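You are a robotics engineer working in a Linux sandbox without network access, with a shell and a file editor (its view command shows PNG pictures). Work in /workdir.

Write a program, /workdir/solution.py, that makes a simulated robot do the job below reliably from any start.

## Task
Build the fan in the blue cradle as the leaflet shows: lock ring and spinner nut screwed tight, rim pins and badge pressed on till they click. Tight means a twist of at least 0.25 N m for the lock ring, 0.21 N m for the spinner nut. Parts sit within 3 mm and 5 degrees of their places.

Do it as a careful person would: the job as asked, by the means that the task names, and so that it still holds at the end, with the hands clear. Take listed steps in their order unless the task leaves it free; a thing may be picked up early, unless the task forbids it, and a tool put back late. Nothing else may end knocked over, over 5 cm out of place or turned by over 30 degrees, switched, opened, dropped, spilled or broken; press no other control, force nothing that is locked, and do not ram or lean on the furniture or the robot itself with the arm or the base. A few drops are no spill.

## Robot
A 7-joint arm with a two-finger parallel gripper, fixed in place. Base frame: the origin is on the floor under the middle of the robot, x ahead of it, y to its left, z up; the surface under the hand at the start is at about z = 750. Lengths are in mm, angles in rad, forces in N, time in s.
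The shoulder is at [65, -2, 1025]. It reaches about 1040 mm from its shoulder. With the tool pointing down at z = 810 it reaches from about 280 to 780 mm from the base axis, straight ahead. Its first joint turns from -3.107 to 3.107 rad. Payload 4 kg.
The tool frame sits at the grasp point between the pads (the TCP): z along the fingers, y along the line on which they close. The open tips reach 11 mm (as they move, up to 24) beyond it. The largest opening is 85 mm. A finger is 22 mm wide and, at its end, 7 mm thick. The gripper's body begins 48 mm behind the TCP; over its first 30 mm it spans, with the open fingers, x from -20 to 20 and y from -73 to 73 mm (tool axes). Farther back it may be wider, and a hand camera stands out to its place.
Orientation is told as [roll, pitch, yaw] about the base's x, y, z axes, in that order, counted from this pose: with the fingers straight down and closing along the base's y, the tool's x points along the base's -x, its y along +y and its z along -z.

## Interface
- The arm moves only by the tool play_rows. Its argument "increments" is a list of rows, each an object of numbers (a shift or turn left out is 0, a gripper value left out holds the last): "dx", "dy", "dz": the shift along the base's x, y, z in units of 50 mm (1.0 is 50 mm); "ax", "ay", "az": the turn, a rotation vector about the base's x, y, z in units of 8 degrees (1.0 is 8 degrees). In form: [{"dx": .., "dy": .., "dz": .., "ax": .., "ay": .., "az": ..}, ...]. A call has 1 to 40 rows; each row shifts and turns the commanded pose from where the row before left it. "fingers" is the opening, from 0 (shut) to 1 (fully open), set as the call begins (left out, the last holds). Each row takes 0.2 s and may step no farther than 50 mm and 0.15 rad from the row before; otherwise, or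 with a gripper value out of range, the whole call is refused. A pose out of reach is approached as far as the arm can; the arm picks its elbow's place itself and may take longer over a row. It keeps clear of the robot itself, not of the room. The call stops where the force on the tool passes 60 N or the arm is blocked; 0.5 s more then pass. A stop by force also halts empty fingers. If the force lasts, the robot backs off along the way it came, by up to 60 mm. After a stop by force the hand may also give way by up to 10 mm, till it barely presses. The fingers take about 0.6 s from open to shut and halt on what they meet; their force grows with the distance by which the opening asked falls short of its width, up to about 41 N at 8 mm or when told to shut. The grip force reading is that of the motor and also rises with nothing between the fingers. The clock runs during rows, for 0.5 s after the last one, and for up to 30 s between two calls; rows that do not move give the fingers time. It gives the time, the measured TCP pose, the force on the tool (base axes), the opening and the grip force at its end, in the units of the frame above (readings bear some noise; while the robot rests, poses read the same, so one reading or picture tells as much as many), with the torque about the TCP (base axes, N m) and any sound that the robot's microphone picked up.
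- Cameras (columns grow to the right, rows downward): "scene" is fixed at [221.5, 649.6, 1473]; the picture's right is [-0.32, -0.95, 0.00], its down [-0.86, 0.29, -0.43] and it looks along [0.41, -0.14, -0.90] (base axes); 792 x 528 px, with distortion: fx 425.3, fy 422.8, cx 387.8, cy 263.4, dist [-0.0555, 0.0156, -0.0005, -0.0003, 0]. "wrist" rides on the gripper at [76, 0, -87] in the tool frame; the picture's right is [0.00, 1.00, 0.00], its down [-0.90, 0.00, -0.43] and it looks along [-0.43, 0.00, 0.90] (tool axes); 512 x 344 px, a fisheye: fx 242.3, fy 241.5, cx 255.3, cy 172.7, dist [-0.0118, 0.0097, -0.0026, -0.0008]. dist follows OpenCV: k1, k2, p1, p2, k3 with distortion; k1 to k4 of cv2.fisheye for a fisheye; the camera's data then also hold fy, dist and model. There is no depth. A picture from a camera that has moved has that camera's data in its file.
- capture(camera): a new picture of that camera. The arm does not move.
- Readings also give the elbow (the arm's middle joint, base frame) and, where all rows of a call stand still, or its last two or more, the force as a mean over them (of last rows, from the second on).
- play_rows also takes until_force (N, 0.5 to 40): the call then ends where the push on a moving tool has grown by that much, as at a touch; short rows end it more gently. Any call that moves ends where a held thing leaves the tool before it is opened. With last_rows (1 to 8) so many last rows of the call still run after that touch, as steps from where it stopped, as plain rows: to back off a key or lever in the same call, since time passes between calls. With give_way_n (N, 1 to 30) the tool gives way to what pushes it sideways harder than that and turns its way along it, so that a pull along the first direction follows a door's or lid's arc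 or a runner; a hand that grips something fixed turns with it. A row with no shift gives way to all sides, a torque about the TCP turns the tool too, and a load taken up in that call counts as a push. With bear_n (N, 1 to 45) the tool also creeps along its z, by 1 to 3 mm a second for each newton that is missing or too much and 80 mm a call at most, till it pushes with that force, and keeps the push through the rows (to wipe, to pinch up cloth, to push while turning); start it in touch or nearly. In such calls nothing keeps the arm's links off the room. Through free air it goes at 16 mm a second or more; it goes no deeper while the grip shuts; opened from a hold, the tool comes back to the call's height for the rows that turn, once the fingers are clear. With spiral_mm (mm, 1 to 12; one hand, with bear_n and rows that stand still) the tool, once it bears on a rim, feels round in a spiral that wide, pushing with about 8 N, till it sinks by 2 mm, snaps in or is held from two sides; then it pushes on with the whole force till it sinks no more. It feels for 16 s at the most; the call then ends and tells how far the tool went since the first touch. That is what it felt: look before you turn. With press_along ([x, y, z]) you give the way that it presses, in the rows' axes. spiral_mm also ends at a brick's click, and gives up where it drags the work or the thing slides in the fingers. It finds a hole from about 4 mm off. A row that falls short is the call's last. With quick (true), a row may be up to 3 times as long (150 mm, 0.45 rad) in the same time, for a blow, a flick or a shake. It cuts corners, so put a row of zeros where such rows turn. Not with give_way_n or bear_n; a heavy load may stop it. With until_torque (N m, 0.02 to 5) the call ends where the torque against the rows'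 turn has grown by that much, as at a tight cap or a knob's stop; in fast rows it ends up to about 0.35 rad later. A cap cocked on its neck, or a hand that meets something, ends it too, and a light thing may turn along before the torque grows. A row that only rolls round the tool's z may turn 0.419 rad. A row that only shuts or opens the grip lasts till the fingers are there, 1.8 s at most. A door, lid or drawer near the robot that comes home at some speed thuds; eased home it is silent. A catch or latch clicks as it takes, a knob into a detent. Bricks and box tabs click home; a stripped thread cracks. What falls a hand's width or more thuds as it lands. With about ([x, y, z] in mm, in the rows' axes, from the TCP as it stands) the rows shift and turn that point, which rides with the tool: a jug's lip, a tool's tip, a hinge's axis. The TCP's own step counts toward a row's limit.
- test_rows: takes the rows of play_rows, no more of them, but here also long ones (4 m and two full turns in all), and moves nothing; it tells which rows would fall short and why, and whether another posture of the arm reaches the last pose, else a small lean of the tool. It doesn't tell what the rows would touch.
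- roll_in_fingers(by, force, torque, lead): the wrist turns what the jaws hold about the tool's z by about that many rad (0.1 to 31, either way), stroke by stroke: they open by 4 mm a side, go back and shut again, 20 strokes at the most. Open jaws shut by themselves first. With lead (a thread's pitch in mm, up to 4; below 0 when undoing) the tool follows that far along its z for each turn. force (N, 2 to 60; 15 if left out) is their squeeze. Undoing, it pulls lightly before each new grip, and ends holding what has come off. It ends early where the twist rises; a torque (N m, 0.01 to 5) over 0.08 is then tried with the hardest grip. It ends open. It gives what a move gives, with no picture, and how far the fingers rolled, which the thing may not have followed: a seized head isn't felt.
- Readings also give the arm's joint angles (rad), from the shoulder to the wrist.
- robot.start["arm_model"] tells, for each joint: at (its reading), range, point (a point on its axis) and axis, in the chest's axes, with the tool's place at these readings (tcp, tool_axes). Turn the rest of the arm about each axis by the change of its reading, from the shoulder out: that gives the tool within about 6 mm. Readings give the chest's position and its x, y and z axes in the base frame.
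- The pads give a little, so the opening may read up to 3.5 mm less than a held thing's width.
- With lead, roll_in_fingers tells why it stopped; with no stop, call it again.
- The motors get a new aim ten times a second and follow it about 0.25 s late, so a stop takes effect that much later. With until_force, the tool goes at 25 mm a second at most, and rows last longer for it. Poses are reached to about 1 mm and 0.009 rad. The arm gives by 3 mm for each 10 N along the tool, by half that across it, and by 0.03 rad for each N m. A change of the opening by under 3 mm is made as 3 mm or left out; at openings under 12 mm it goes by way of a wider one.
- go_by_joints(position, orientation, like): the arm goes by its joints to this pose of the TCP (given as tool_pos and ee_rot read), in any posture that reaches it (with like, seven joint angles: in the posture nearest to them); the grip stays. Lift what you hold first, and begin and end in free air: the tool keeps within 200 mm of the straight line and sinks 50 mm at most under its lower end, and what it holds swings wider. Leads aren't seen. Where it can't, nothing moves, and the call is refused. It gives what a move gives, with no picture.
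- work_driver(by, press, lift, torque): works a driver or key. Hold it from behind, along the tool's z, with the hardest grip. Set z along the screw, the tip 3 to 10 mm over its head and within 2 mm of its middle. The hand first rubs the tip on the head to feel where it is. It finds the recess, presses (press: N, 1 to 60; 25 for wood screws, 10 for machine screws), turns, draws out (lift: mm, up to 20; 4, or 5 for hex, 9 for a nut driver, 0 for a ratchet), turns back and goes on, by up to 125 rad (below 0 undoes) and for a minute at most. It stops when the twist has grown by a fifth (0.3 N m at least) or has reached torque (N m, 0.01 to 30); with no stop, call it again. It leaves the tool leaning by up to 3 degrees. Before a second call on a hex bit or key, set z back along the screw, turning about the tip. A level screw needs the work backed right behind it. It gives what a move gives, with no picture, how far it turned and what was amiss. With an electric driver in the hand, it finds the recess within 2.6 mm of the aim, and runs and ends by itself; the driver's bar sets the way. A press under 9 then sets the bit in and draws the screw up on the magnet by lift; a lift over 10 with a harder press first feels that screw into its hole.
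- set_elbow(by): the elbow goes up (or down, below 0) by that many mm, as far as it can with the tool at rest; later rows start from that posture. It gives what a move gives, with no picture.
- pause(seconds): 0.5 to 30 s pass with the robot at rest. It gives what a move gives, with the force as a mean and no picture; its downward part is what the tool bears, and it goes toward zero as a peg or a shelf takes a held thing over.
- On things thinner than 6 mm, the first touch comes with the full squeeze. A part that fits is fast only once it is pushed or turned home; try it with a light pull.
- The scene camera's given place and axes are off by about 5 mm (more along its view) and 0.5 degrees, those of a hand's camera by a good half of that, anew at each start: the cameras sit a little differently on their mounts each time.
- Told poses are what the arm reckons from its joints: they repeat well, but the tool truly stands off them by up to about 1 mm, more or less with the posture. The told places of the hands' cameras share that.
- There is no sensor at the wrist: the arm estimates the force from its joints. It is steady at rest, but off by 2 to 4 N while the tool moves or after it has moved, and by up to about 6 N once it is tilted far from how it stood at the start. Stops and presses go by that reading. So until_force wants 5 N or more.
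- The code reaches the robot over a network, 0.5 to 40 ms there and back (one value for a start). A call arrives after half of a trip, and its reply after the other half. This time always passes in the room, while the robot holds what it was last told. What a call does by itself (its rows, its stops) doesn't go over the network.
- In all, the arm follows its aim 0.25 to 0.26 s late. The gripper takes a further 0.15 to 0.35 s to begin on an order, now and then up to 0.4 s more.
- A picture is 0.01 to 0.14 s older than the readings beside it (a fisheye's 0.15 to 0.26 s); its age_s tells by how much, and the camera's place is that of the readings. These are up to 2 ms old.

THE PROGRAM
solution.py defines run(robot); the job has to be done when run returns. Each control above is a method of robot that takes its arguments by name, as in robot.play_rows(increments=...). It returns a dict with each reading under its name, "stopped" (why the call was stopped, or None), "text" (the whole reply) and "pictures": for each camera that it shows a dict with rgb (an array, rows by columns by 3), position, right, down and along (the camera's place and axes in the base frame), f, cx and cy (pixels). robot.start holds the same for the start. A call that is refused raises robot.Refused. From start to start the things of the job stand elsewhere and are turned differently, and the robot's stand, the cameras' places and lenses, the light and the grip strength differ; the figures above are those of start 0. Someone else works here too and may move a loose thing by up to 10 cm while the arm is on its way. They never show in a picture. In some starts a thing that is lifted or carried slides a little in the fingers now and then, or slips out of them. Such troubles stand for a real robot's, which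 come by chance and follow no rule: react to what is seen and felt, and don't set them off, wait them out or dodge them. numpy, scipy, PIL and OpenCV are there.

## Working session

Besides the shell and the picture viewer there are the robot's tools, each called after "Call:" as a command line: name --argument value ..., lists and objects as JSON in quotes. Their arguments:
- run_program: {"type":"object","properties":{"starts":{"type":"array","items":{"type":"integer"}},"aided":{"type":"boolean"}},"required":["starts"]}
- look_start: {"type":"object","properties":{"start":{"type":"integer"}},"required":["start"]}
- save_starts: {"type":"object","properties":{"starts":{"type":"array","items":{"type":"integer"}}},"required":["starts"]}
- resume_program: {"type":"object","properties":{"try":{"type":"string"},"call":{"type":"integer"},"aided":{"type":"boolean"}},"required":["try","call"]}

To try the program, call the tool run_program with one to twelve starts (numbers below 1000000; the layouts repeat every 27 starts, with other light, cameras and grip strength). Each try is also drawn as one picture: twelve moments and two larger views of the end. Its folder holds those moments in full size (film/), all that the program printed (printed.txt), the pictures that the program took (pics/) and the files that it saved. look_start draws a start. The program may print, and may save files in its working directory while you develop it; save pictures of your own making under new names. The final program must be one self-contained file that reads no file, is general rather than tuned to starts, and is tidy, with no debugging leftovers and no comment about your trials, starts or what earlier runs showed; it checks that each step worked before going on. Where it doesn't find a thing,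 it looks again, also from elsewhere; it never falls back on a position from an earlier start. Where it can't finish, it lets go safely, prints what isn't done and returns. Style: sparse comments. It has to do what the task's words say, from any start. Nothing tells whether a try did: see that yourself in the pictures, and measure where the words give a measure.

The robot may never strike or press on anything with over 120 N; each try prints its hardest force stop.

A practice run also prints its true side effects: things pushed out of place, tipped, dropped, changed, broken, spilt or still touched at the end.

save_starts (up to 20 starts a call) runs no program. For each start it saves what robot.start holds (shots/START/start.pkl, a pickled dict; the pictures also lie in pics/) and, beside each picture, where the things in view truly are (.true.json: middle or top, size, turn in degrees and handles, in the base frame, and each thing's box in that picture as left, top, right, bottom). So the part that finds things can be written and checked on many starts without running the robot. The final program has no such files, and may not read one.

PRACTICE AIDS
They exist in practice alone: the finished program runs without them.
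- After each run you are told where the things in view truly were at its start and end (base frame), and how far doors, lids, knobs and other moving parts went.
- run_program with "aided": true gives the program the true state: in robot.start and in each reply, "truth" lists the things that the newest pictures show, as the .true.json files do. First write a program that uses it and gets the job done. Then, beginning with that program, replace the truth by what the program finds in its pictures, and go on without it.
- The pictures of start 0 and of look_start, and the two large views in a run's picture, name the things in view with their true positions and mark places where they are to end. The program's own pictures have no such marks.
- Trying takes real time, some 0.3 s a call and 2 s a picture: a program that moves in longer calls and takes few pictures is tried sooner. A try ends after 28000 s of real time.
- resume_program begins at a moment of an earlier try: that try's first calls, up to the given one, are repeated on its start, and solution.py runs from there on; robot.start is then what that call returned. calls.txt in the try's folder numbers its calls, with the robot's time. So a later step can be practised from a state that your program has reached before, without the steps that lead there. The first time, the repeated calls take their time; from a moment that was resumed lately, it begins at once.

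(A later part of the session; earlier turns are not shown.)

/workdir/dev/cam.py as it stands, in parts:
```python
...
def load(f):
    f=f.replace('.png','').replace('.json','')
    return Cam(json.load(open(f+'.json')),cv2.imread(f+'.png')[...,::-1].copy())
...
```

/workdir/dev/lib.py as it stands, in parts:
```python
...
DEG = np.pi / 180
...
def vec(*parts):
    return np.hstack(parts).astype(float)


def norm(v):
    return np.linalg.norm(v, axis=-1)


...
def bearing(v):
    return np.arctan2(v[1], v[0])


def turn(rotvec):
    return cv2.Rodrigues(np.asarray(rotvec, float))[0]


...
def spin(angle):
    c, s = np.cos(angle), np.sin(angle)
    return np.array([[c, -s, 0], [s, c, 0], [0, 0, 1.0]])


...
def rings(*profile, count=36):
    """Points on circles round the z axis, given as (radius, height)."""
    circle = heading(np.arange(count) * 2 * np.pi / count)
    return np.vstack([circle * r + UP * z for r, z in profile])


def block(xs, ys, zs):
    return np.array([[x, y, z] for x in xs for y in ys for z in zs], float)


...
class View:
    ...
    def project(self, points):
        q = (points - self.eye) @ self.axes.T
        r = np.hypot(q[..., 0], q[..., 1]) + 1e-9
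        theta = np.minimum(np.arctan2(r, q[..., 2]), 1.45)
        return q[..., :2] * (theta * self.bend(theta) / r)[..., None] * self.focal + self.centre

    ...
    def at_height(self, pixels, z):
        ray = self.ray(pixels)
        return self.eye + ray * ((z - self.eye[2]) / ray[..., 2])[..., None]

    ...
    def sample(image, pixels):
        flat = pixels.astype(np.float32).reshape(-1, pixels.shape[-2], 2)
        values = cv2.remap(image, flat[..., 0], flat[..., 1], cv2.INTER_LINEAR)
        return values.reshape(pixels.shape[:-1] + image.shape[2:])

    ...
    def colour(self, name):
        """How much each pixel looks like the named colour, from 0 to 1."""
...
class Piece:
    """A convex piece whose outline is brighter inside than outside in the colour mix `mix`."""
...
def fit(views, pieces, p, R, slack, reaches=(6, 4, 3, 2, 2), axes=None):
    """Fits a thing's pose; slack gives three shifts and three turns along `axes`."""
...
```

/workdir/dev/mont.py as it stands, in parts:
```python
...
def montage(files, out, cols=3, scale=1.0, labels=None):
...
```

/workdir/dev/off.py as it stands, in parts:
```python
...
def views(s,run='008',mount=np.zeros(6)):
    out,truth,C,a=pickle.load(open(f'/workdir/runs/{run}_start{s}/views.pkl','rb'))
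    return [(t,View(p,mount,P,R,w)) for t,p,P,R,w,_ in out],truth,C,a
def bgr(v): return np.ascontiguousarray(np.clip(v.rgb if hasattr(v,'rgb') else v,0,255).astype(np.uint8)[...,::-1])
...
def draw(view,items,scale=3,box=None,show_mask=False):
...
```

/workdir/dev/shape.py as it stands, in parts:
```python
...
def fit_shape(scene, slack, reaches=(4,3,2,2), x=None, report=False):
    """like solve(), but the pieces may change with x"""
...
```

View /workdir/view/a.png

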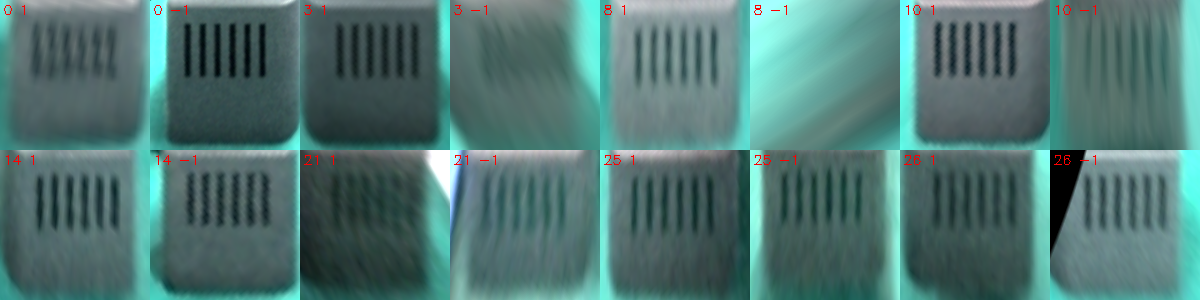

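View /workdir/view/b.png

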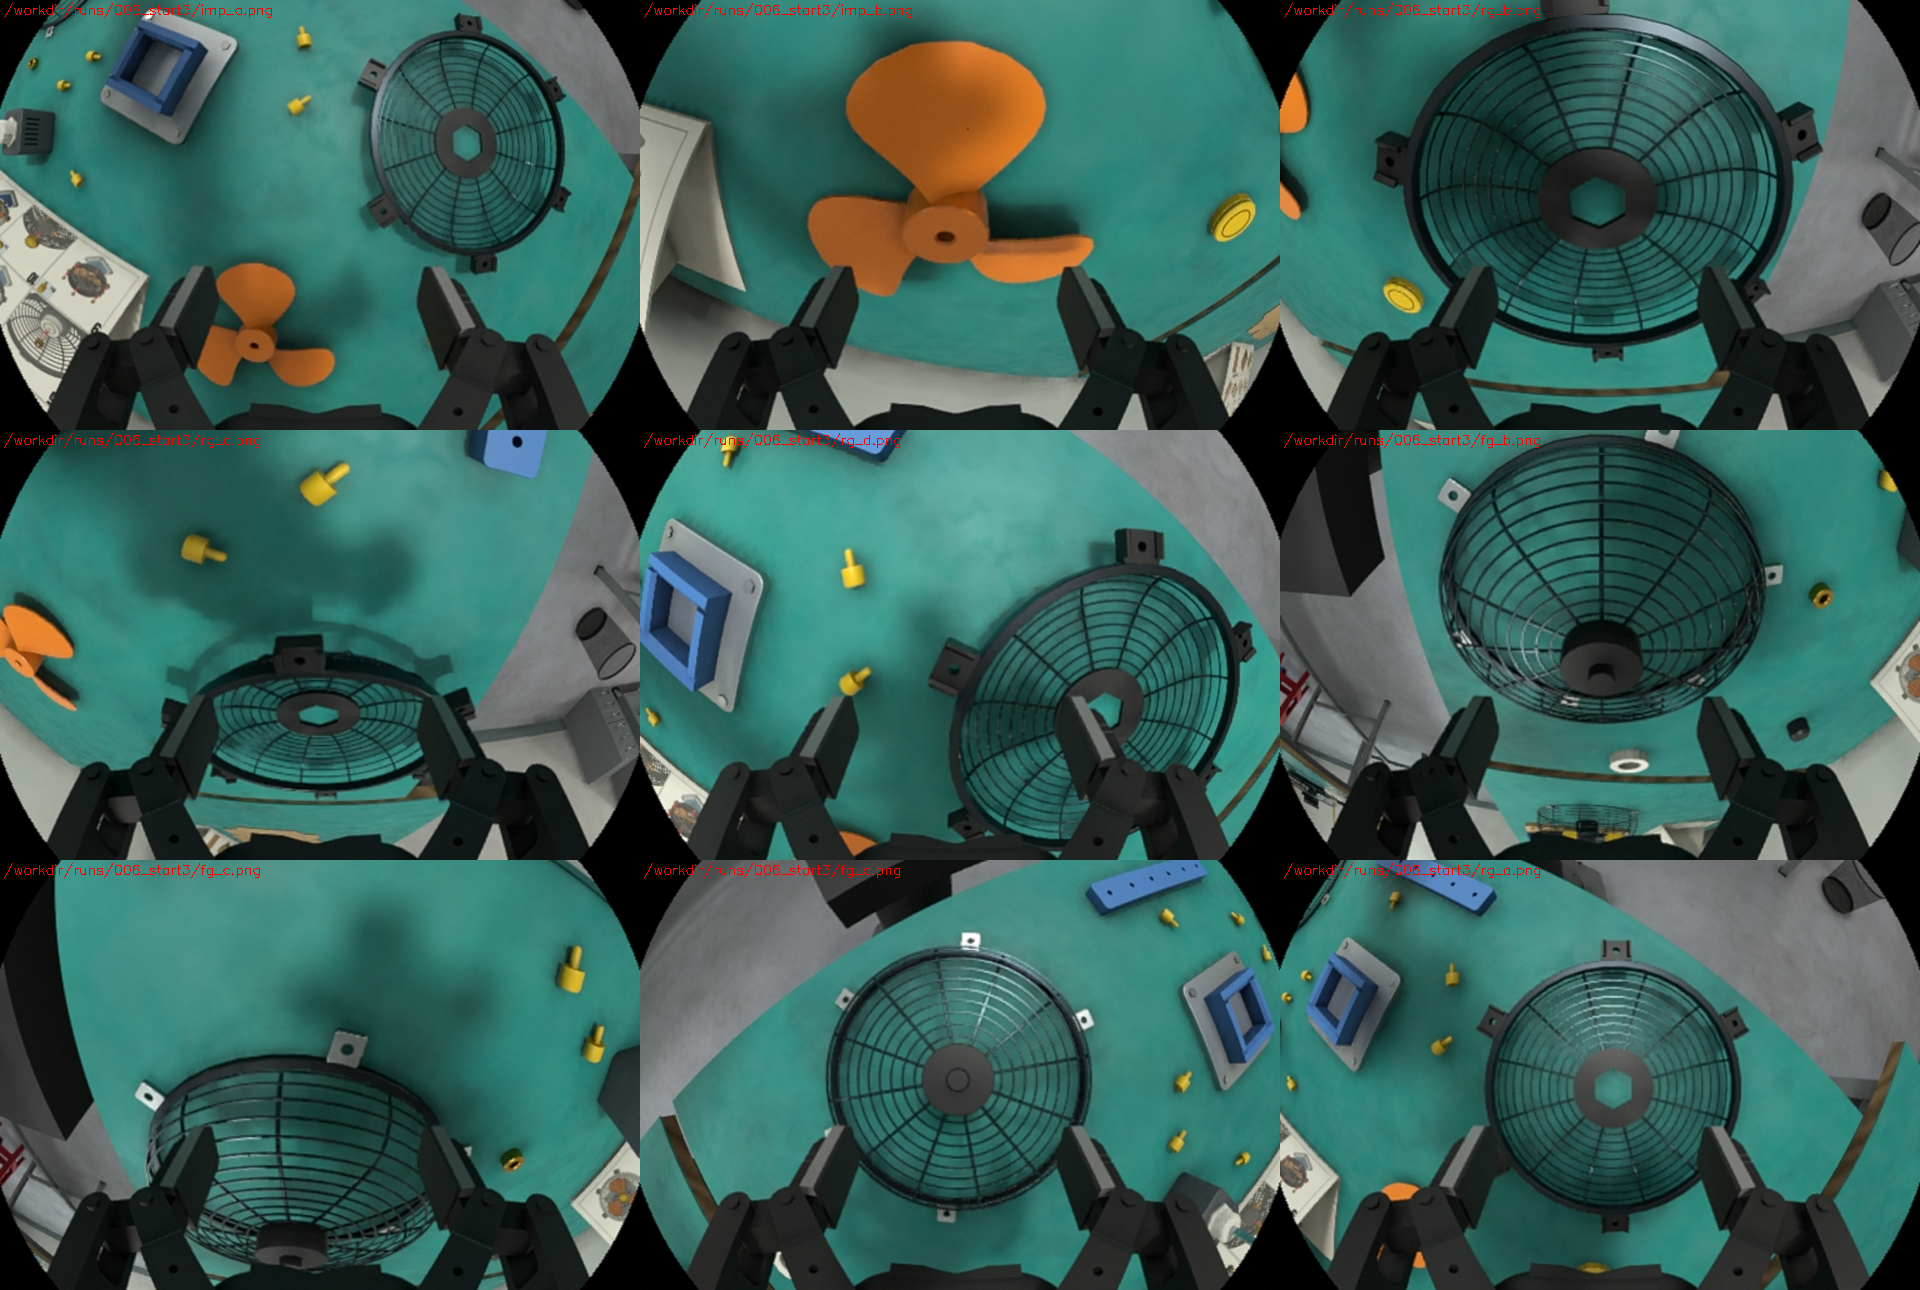

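```bash
cd /workdir && cat > dev/t8.py <<'EOF'
from shape import *
S9=[0,3,8,10,14,21,25,26]
cal=pickle.load(open('/workdir/dev/cal9.pkl','rb'))
D={s:views(s,'009',cal[s][0]) for s in S9}
DARK=(0.3,-1,-.8); LIGHT=(-.3,1,.8)
def six(pts,*a,**k): return [Piece(pts@spin(i*np.pi/3).T,*a,**k) for i in range(6)]
M={
'dished rear guard':(lambda d:[Piece(rings((36+d[0],0),(36+d[0],3+d[1])),DARK,solid=False),Piece(rings((19.6+d[2],2+d[3]),count=6),LIGHT,solid=False,weight=2),
   Piece(rings((109+d[4],32+d[5]),(109+d[4],40+d[6]),count=72),DARK)]+six(block((105,123+d[7]),(-12-d[8],12+d[8]),(32+d[9],44+d[10])),DARK,weight=2),11),
'small front guard':(lambda d:[Piece(rings((22+d[0],38+d[1]),(22+d[0],54+d[2])),DARK),Piece(rings((6.5,54),(6.5,64)),None),
   Piece(rings((108+d[3],0),(108+d[3],6+d[4]),count=72),DARK,solid=False)]+six(block((108+d[5],122+d[6]),(-7.5-d[7],7.5+d[7]),(2+d[8],)),(1,0,0),solid=False,weight=2,keep=lambda p,n:norm(p[:,:2])>111)+six(rings((2.8+d[9],2+d[8]),count=16)+vec(115+d[10],0,0),(-1,0,0),solid=False,weight=2),11),
'small impeller':(lambda d:[Piece(rings((21+d[0],22+d[2])),(1,0,-.3),weight=.5),Piece(rings((4.3+d[1],22+d[2])),(-1,-.3,0),solid=False,weight=2)],3),
}
import sys
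ims=[]
for name in sys.argv[1:] or M:
    mk,n=M[name]; X=[]
    for s in S9:
        vs,truth,_,_=D[s]
        t=[t for t in truth if t['name']==name][0]
        p=vec(t['centre'][:2],750); yaw=t['yaw']*DEG
        use=[v for _,v in vs if norm(v.eye-p)<420 and v.sample(v.clear,v.project(vec(t['centre']))[None,None])[0,0]>.9]
        if 'imp' in name:
            v=[v for tt,v in vs if tt==name][0]
            m=ndimage.binary_fill_holes(v.colour('orange')>.5)&(v.colour('orange')<.5); l,k=ndimage.label(m)
            cs=[v.at_height(vec(c[::-1]),772) for c in ndimage.center_of_mass(m,l,range(1,k+1))]
            c=min(cs,key=lambda c:norm(c-p)); print((c-p)@spin(yaw)); p=vec(c[:2],750)
        def scene(x): return [(v,mk(x[4:]),p+x[:3],spin(yaw+x[3])) for v in use]
        x,q,m,sd=fit_shape(scene,[3,3,0.01,.05]+[1.5]*n,(4,3,2,2))
        X.append(x); 
        print(name,s,len(use),x[:2],round(x[3]/DEG,1),x[4:],round(q,2),round(m,2))
        if s in S9[:3]:
            v=[v for tt,v in vs if tt==name][0]; ims.append(draw(v,[scene(x)[0][1:]],2,640))
    print('  ==>',np.median(X,0)[4:],np.std(X,0)[4:])
montage(ims[:6],'/workdir/view/a.png',3)
EOF
python dev/t8.py
```

```text
dished rear guard 0 4 [0.47 0.33] -0.3 [ 0.07  1.13 -1.4  -0.12 -3.49 -1.35 -0.2  -1.49 -0.47 -0.58 -0.57] 0.83 0.22
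dished rear guard 3 4 [0.01 0.15] 0.1 [ 0.23  0.76 -1.4  -0.55 -3.04 -0.2  -0.8  -0.94 -0.35 -0.64 -0.86] 0.84 0.19
dished rear guard 8 2 [ 0.29 -0.03] -0.5 [ 0.25  1.15 -1.43 -0.05 -3.52  0.   -0.13 -1.94 -0.3   0.49 -0.2 ] 0.76 0.21
dished rear guard 10 6 [ 0.11 -0.17] 0.0 [ 0.06  1.14 -1.5  -0.39 -3.24 -1.07 -0.44 -1.2  -0.3  -0.67 -0.01] 0.79 0.23
dished rear guard 14 2 [-0.74 -0.92] 0.2 [-0.07  2.02 -1.49  0.54 -3.48  0.27  0.32 -2.26 -0.03  0.97  0.07] 0.79 0.19
dished rear guard 21 3 [-0.21  0.13] 0.0 [ 0.28  0.15 -1.28 -0.84 -3.14 -0.5  -0.95 -1.14 -0.38 -0.65 -0.77] 0.77 0.2
dished rear guard 25 6 [ 0.51 -2.23] -0.1 [-0.04  1.33 -1.43 -0.36 -3.   -2.94 -0.11 -0.99 -0.35 -0.74 -0.32] 0.75 0.37
dished rear guard 26 6 [-0.21 -0.09] 0.1 [-0.15  0.71 -1.42 -0.56 -3.46 -0.86 -0.62 -1.18 -0.51 -0.78 -0.27] 0.79 0.3
  ==> [ 0.06  1.14 -1.42 -0.38 -3.35 -0.68 -0.32 -1.19 -0.35 -0.64 -0.3 ] [0.15 0.51 0.06 0.39 0.2  0.95 0.39 0.44 0.14 0.62 0.32]
small front guard 0 3 [-0.44  0.46] 0.2 [-0.02  3.54  3.14 -2.88  2.22  2.65  0.26  0.02  1.87 -0.13 -0.68] 0.82 0.31
small front guard 3 10 [0.16 0.13] 0.1 [-0.24  4.16  3.31 -2.49  2.53  2.64  0.03  0.09  1.94 -0.17 -0.87] 0.81 0.34
small front guard 8 7 [ 0.02 -0.32] -0.1 [-0.28  3.91  3.19 -2.56  1.48 -0.    0.01  0.11  2.05 -0.19 -1.  ] 0.83 0.21
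small front guard 10 7 [-0.6  0.3] -0.2 [-0.22  3.46  3.39 -2.4   1.71 -0.    0.03 -0.08  1.91  0.04 -0.83] 0.85 0.26
small front guard 14 6 [-1.71 -0.05] 0.0 [ 0.11  5.04  2.99 -2.83  3.34 -0.   -0.12 -0.07  2.31  0.   -1.05] 0.84 0.26
small front guard 21 1 [-1.16 -0.98] -0.4 [ 0.03  1.54  1.37 -1.17 -0.32 -0.    1.83  0.2  -0.74 -0.16  0.79] 0.7 0.35
small front guard 25 4 [-1.3  -2.02] 0.1 [-0.32  4.53  3.64 -3.15  2.96  0.   -0.25  0.02  2.71 -0.16 -1.27] 0.77 0.4
small front guard 26 2 [0.28 0.09] 0.3 [-0.36  2.31  2.63 -2.42  1.7  -0.    0.56  0.2   1.12 -0.36 -0.61] 0.75 0.35
  ==> [-0.23  3.73  3.17 -2.53  1.97 -0.    0.03  0.05  1.93 -0.16 -0.85] [0.16 1.08 0.66 0.56 1.05 1.15 0.62 0.1  0.99 0.11 0.59]
[-6.27  4.61 22.  ]
small impeller 0 3 [ 0.44 -0.44] -0.4 [-0.06  0.   -0.39] 0.89 0.21Traceback (most recent call last):
  File "/workdir/dev/t8.py", line 27, in <module>
    c=min(cs,key=lambda c:norm(c-p)); print((c-p)@spin(yaw)); p=vec(c[:2],750)
ValueError: min() iterable argument is empty
```

View /workdir/view/a.png

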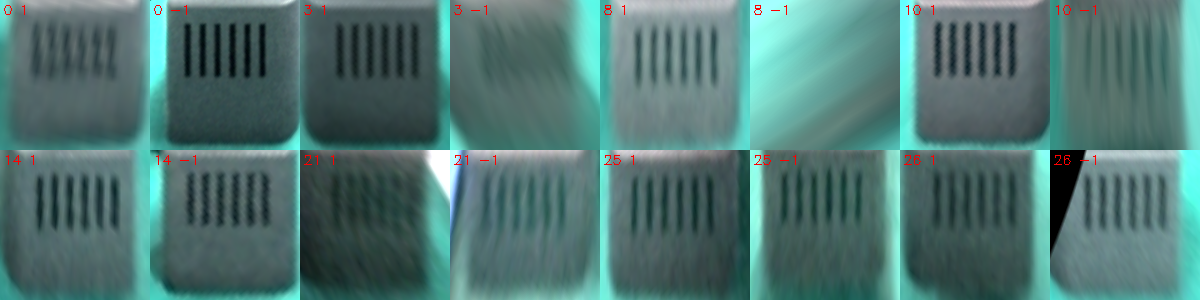

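```bash
cd /workdir && python - <<'EOF'
s=open('dev/t8.py').read()
a=s.index("            v=[v for tt,v in vs if tt==name][0]\n            m="); b=s.index("        def scene")
s=s[:a]+"            p=p+spin(yaw)@vec(-6.3,4.6,0)\n"+s[b:]
s=s.replace("109+d[4]","105.7+d[4]").replace("(19.6+d[2]","(18.2+d[2]").replace("38+d[1]","42+d[1]").replace("54+d[2]","57+d[2]").replace("108+d[3]","105.5+d[3]").replace("2+d[8]","4+d[8]").replace("115+d[10]","114+d[10]").replace("6+d[4]","8+d[4]")
open('dev/t8.py','w').write(s)
EOF
python dev/t8.py | grep -E "==>|impel"
cat > dev/t9.py <<'EOF'
from shape import *
S9=[0,3,8,10,14,21,25,26]
cal=pickle.load(open('/workdir/dev/cal9.pkl','rb'))
ims=[]
for s in S9[:4]:
    vs,truth,_,_=views(s,'009',cal[s][0])
    t=[t for t in truth if t['name']=='small impeller'][0]
    R=spin(t['yaw']*DEG); p=vec(t['centre'][:2],750)+R@vec(-6.3,4.6,0)
    g=np.stack(np.meshgrid(np.arange(-100,100,.5),np.arange(100,-100,-.5),[11.]),-1)[:,:,0]@R.T+p
    v=[v for tt,v in vs if tt=='small impeller'][0]
    im=bgr(v.sample(v.rgb,v.project(g)))
    for k in range(0,400,20): im[k,:]=im[k,:]*.8; im[:,k]=im[:,k]*.8
    ims.append(im)
montage(ims,'/workdir/view/b.png',4)
EOF
python dev/t9.py
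```

```text
  ==> [ 0.06  1.15 -0.05 -0.37 -0.05 -0.52 -0.3  -1.2  -1.36 -0.65 -0.53] [0.15 0.52 0.06 0.39 0.2  0.49 0.4  0.42 0.14 0.62 0.38]
  ==> [-0.24  0.17  0.35 -0.23  0.4   0.    0.03  0.04 -0.04 -0.17  0.05] [0.15 0.52 0.22 0.26 0.66 0.75 0.15 0.08 0.28 0.12 0.18]
small impeller 0 3 [ 0.46 -0.46] -0.4 [-0.06  0.01 -0.38] 0.89 0.2
small impeller 3 2 [-0.48 -0.48] 0.4 [-0.25 -0.23  0.06] 0.86 0.25
small impeller 8 3 [-0.05 -0.08] -0.2 [-0.01 -0.11 -0.4 ] 0.89 0.2
small impeller 10 5 [0.35 0.71] 0.1 [-0.15 -0.16 -0.15] 0.9 0.26
small impeller 14 2 [-0.44 -0.61] 0.2 [-0.17 -0.05  0.29] 0.94 0.22
small impeller 21 6 [ 0.11 -0.39] -0.2 [ 0.04 -0.15 -0.61] 0.87 0.29
small impeller 25 2 [-0.03 -1.7 ] 0.1 [-0.15 -0.19 -0.5 ] 0.96 0.29
small impeller 26 4 [-0.47  0.05] 0.1 [ 0.08 -0.07 -0.95] 0.86 0.27
  ==> [-0.1  -0.13 -0.39] [0.11 0.07 0.36]
```

View /workdir/view/a.png

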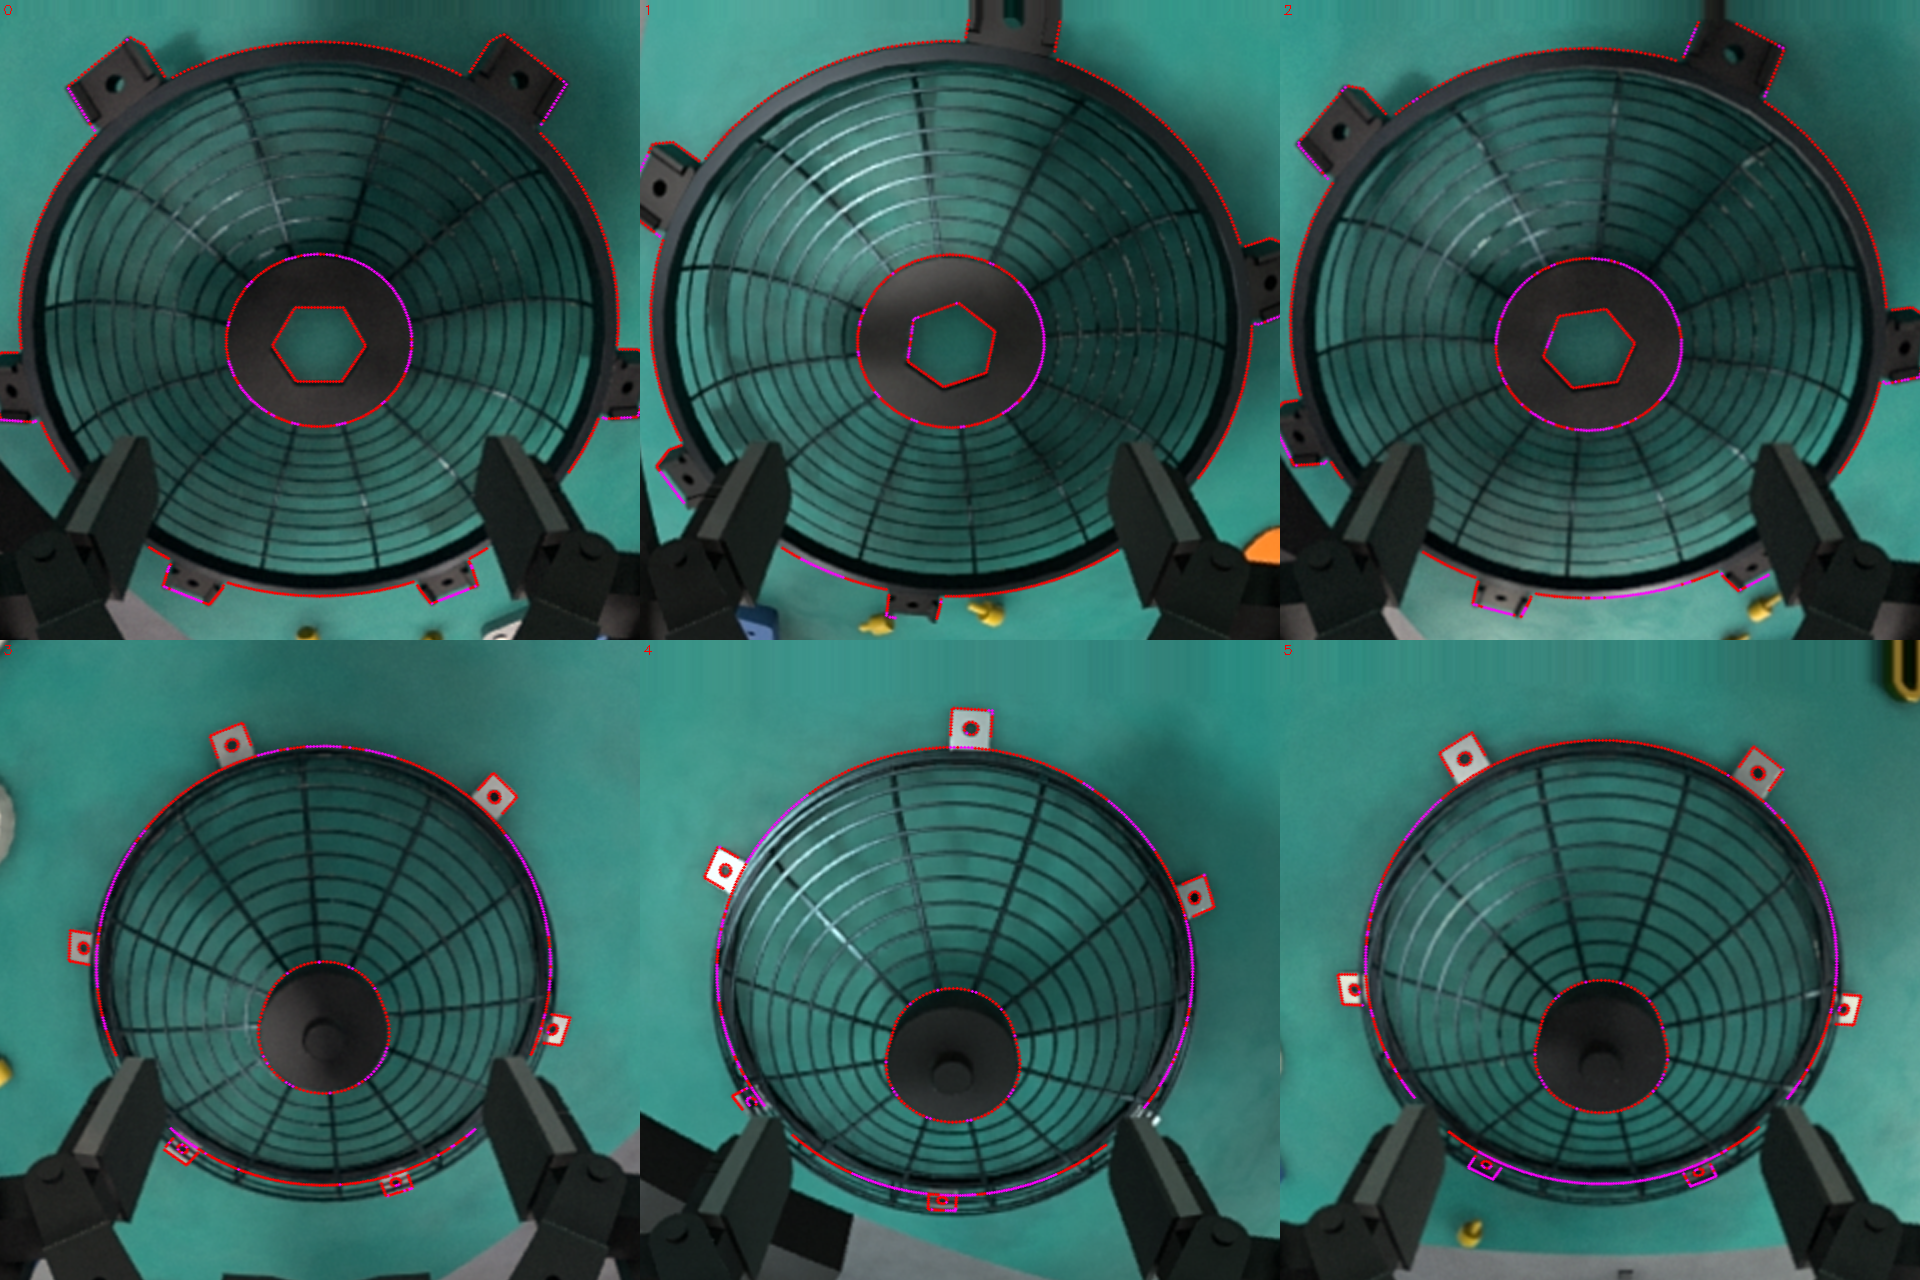

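View /workdir/view/b.png

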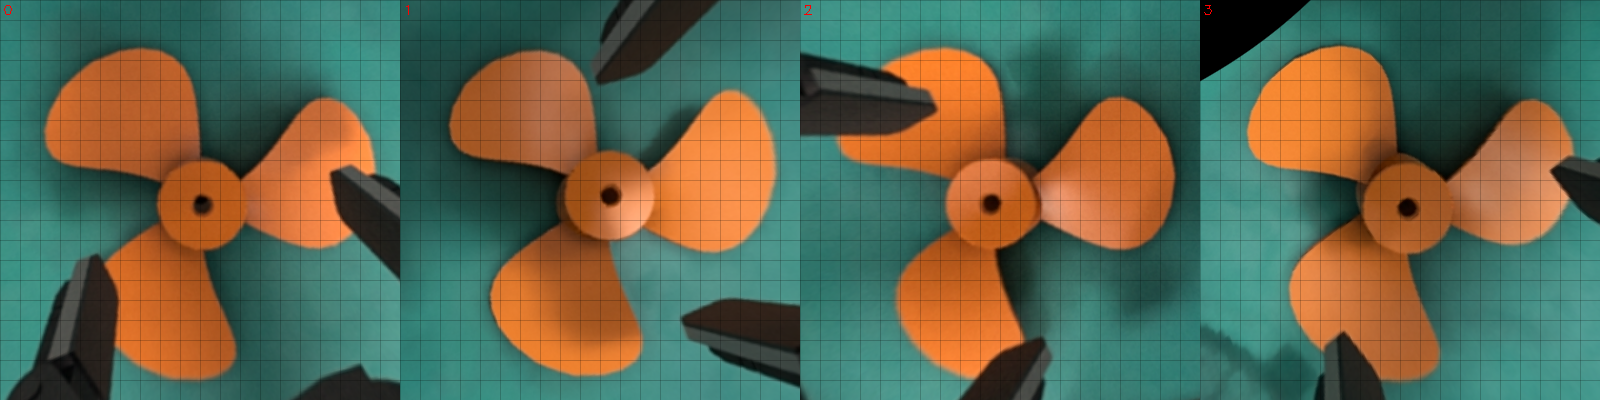

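```bash
cd /workdir && head -12 runs/009_start0/calls.txt | cut -c1-200; grep -c . runs/009_start0/calls.txt; python - <<'EOF'
import json,pickle,numpy as np
d=pickle.load(open('/workdir/shots/0/start.pkl','rb')); print(d.keys())
for s in (0,3,8):
    print([t for t in json.load(open(f'/workdir/shots/{s}/pics/000_scene.true.json'))['things'] if t['name']=='leaflet'])
EOF
cat > dev/t10.py <<'EOF'
from shape import *
S9=[0,3,8,10,14,21,25,26]
cal=pickle.load(open('/workdir/dev/cal9.pkl','rb'))
X=[];ims=[]
def pin(d): return [Piece(rings((6.5+d[0],0),(6.5+d[0],12+d[1]),count=24),(1,0,-.6)),Piece(rings((2.5+d[2],0),(2.5+d[2],-8.5+d[3]),(1.2+d[4],-10+d[3]),count=12),(1,0,-.6),weight=2)]
for s in S9:
    vs,truth,_,_=views(s,'009',cal[s][0])
    for t in truth:
        if t['name']!='rim pin' or t['tilt']!=90: continue
        c=vec(t['centre'][:2],756.5)
        use=[v for _,v in vs if norm(v.eye-c)<200 and v.sample(v.clear,v.project(c)[None,None])[0,0]>.9]
        if len(use)<2: continue
        best=None
        for a in np.arange(0,360,15)*DEG:
            R=spin(a)@turn([0,-np.pi/2,0])
            p,R,q=fit(use,pin(np.zeros(5)),c-R[:,2],R,[2,2,0,0,0,.3],(3,2,2))
            if best is None or q>best[2]: best=(p,R,q)
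        p,R,q=best
        def scene(x): return [(v,pin(x[4:]),p+x[:3],spin(x[3])@R) for v in use]
        x,q,m,sd=fit_shape(scene,[3,3,1,.05]+[1]*5,(2,2))
        X.append(x); print(s,t['yaw'],round(bearing(-R[:,2])/DEG),x[2:],round(q,2))
        ims.append(draw(min(use,key=lambda v:norm(v.eye-c)),[scene(x)[0][1:]],4,200))
print(np.median(X,0))
montage(ims[:16],'/workdir/view/a.png',8)
EOF
python dev/t10.py
```

```text
1 6.1 s go_by_joints
2 7.2 s pause
3 7.2 s capture
4 10.4 s go_by_joints
5 11.4 s pause
6 11.4 s capture
7 14.6 s go_by_joints
8 15.6 s pause
9 15.7 s capture
10 19.5 s go_by_joints
11 20.6 s pause
12 20.6 s capture
93
dict_keys(['stopped', 'text', 'time', 'tool_pos', 'ee_rot', 'force', 'wrist_torque', 'width', 'grip_force', 'joint angles', 'elbow', 'chest position', 'chest axes', 'pictures', 'arm_model'])
[]
[{'name': 'leaflet', 'centre': [789.0, 76.0, 883.0], 'size': [420.0, 193.0, 265.0], 'yaw': -85.0, 'tilt': 0, 'foot_top_z': [750.0, 1015.0], 'box': [90, 90, 254, 327]}]
[]
0 -159.0 -158 [ 0.36 -0.   -0.07 -1.24 -0.16 -0.71  0.13] 0.96
0 -93.0 -93 [ 0.51 -0.   -0.13 -0.93 -0.15 -0.79  0.07] 0.97
0 -110.0 -110 [ 0.42  0.   -0.1  -0.99 -0.12 -0.66  0.14] 0.89
8 -148.0 -147 [ 0.47  0.    0.04 -1.07 -0.12 -0.35  0.37] 0.91
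8 56.0 56 [ 0.53  0.   -0.06 -1.02 -0.1  -0.86 -0.06] 0.93
14 138.0 138 [ 0.78 -0.   -0.13 -1.3  -0.17 -0.25  0.42] 0.91
14 -175.0 -175 [ 1.    0.01 -0.15 -1.37 -0.14 -0.71  0.19] 0.92
21 81.0 79 [ 1.31  0.03 -0.21 -1.26 -0.13 -0.69 -0.14] 0.93
[ 0.3   0.23  0.52  0.   -0.11 -1.16 -0.13 -0.7   0.13]
```

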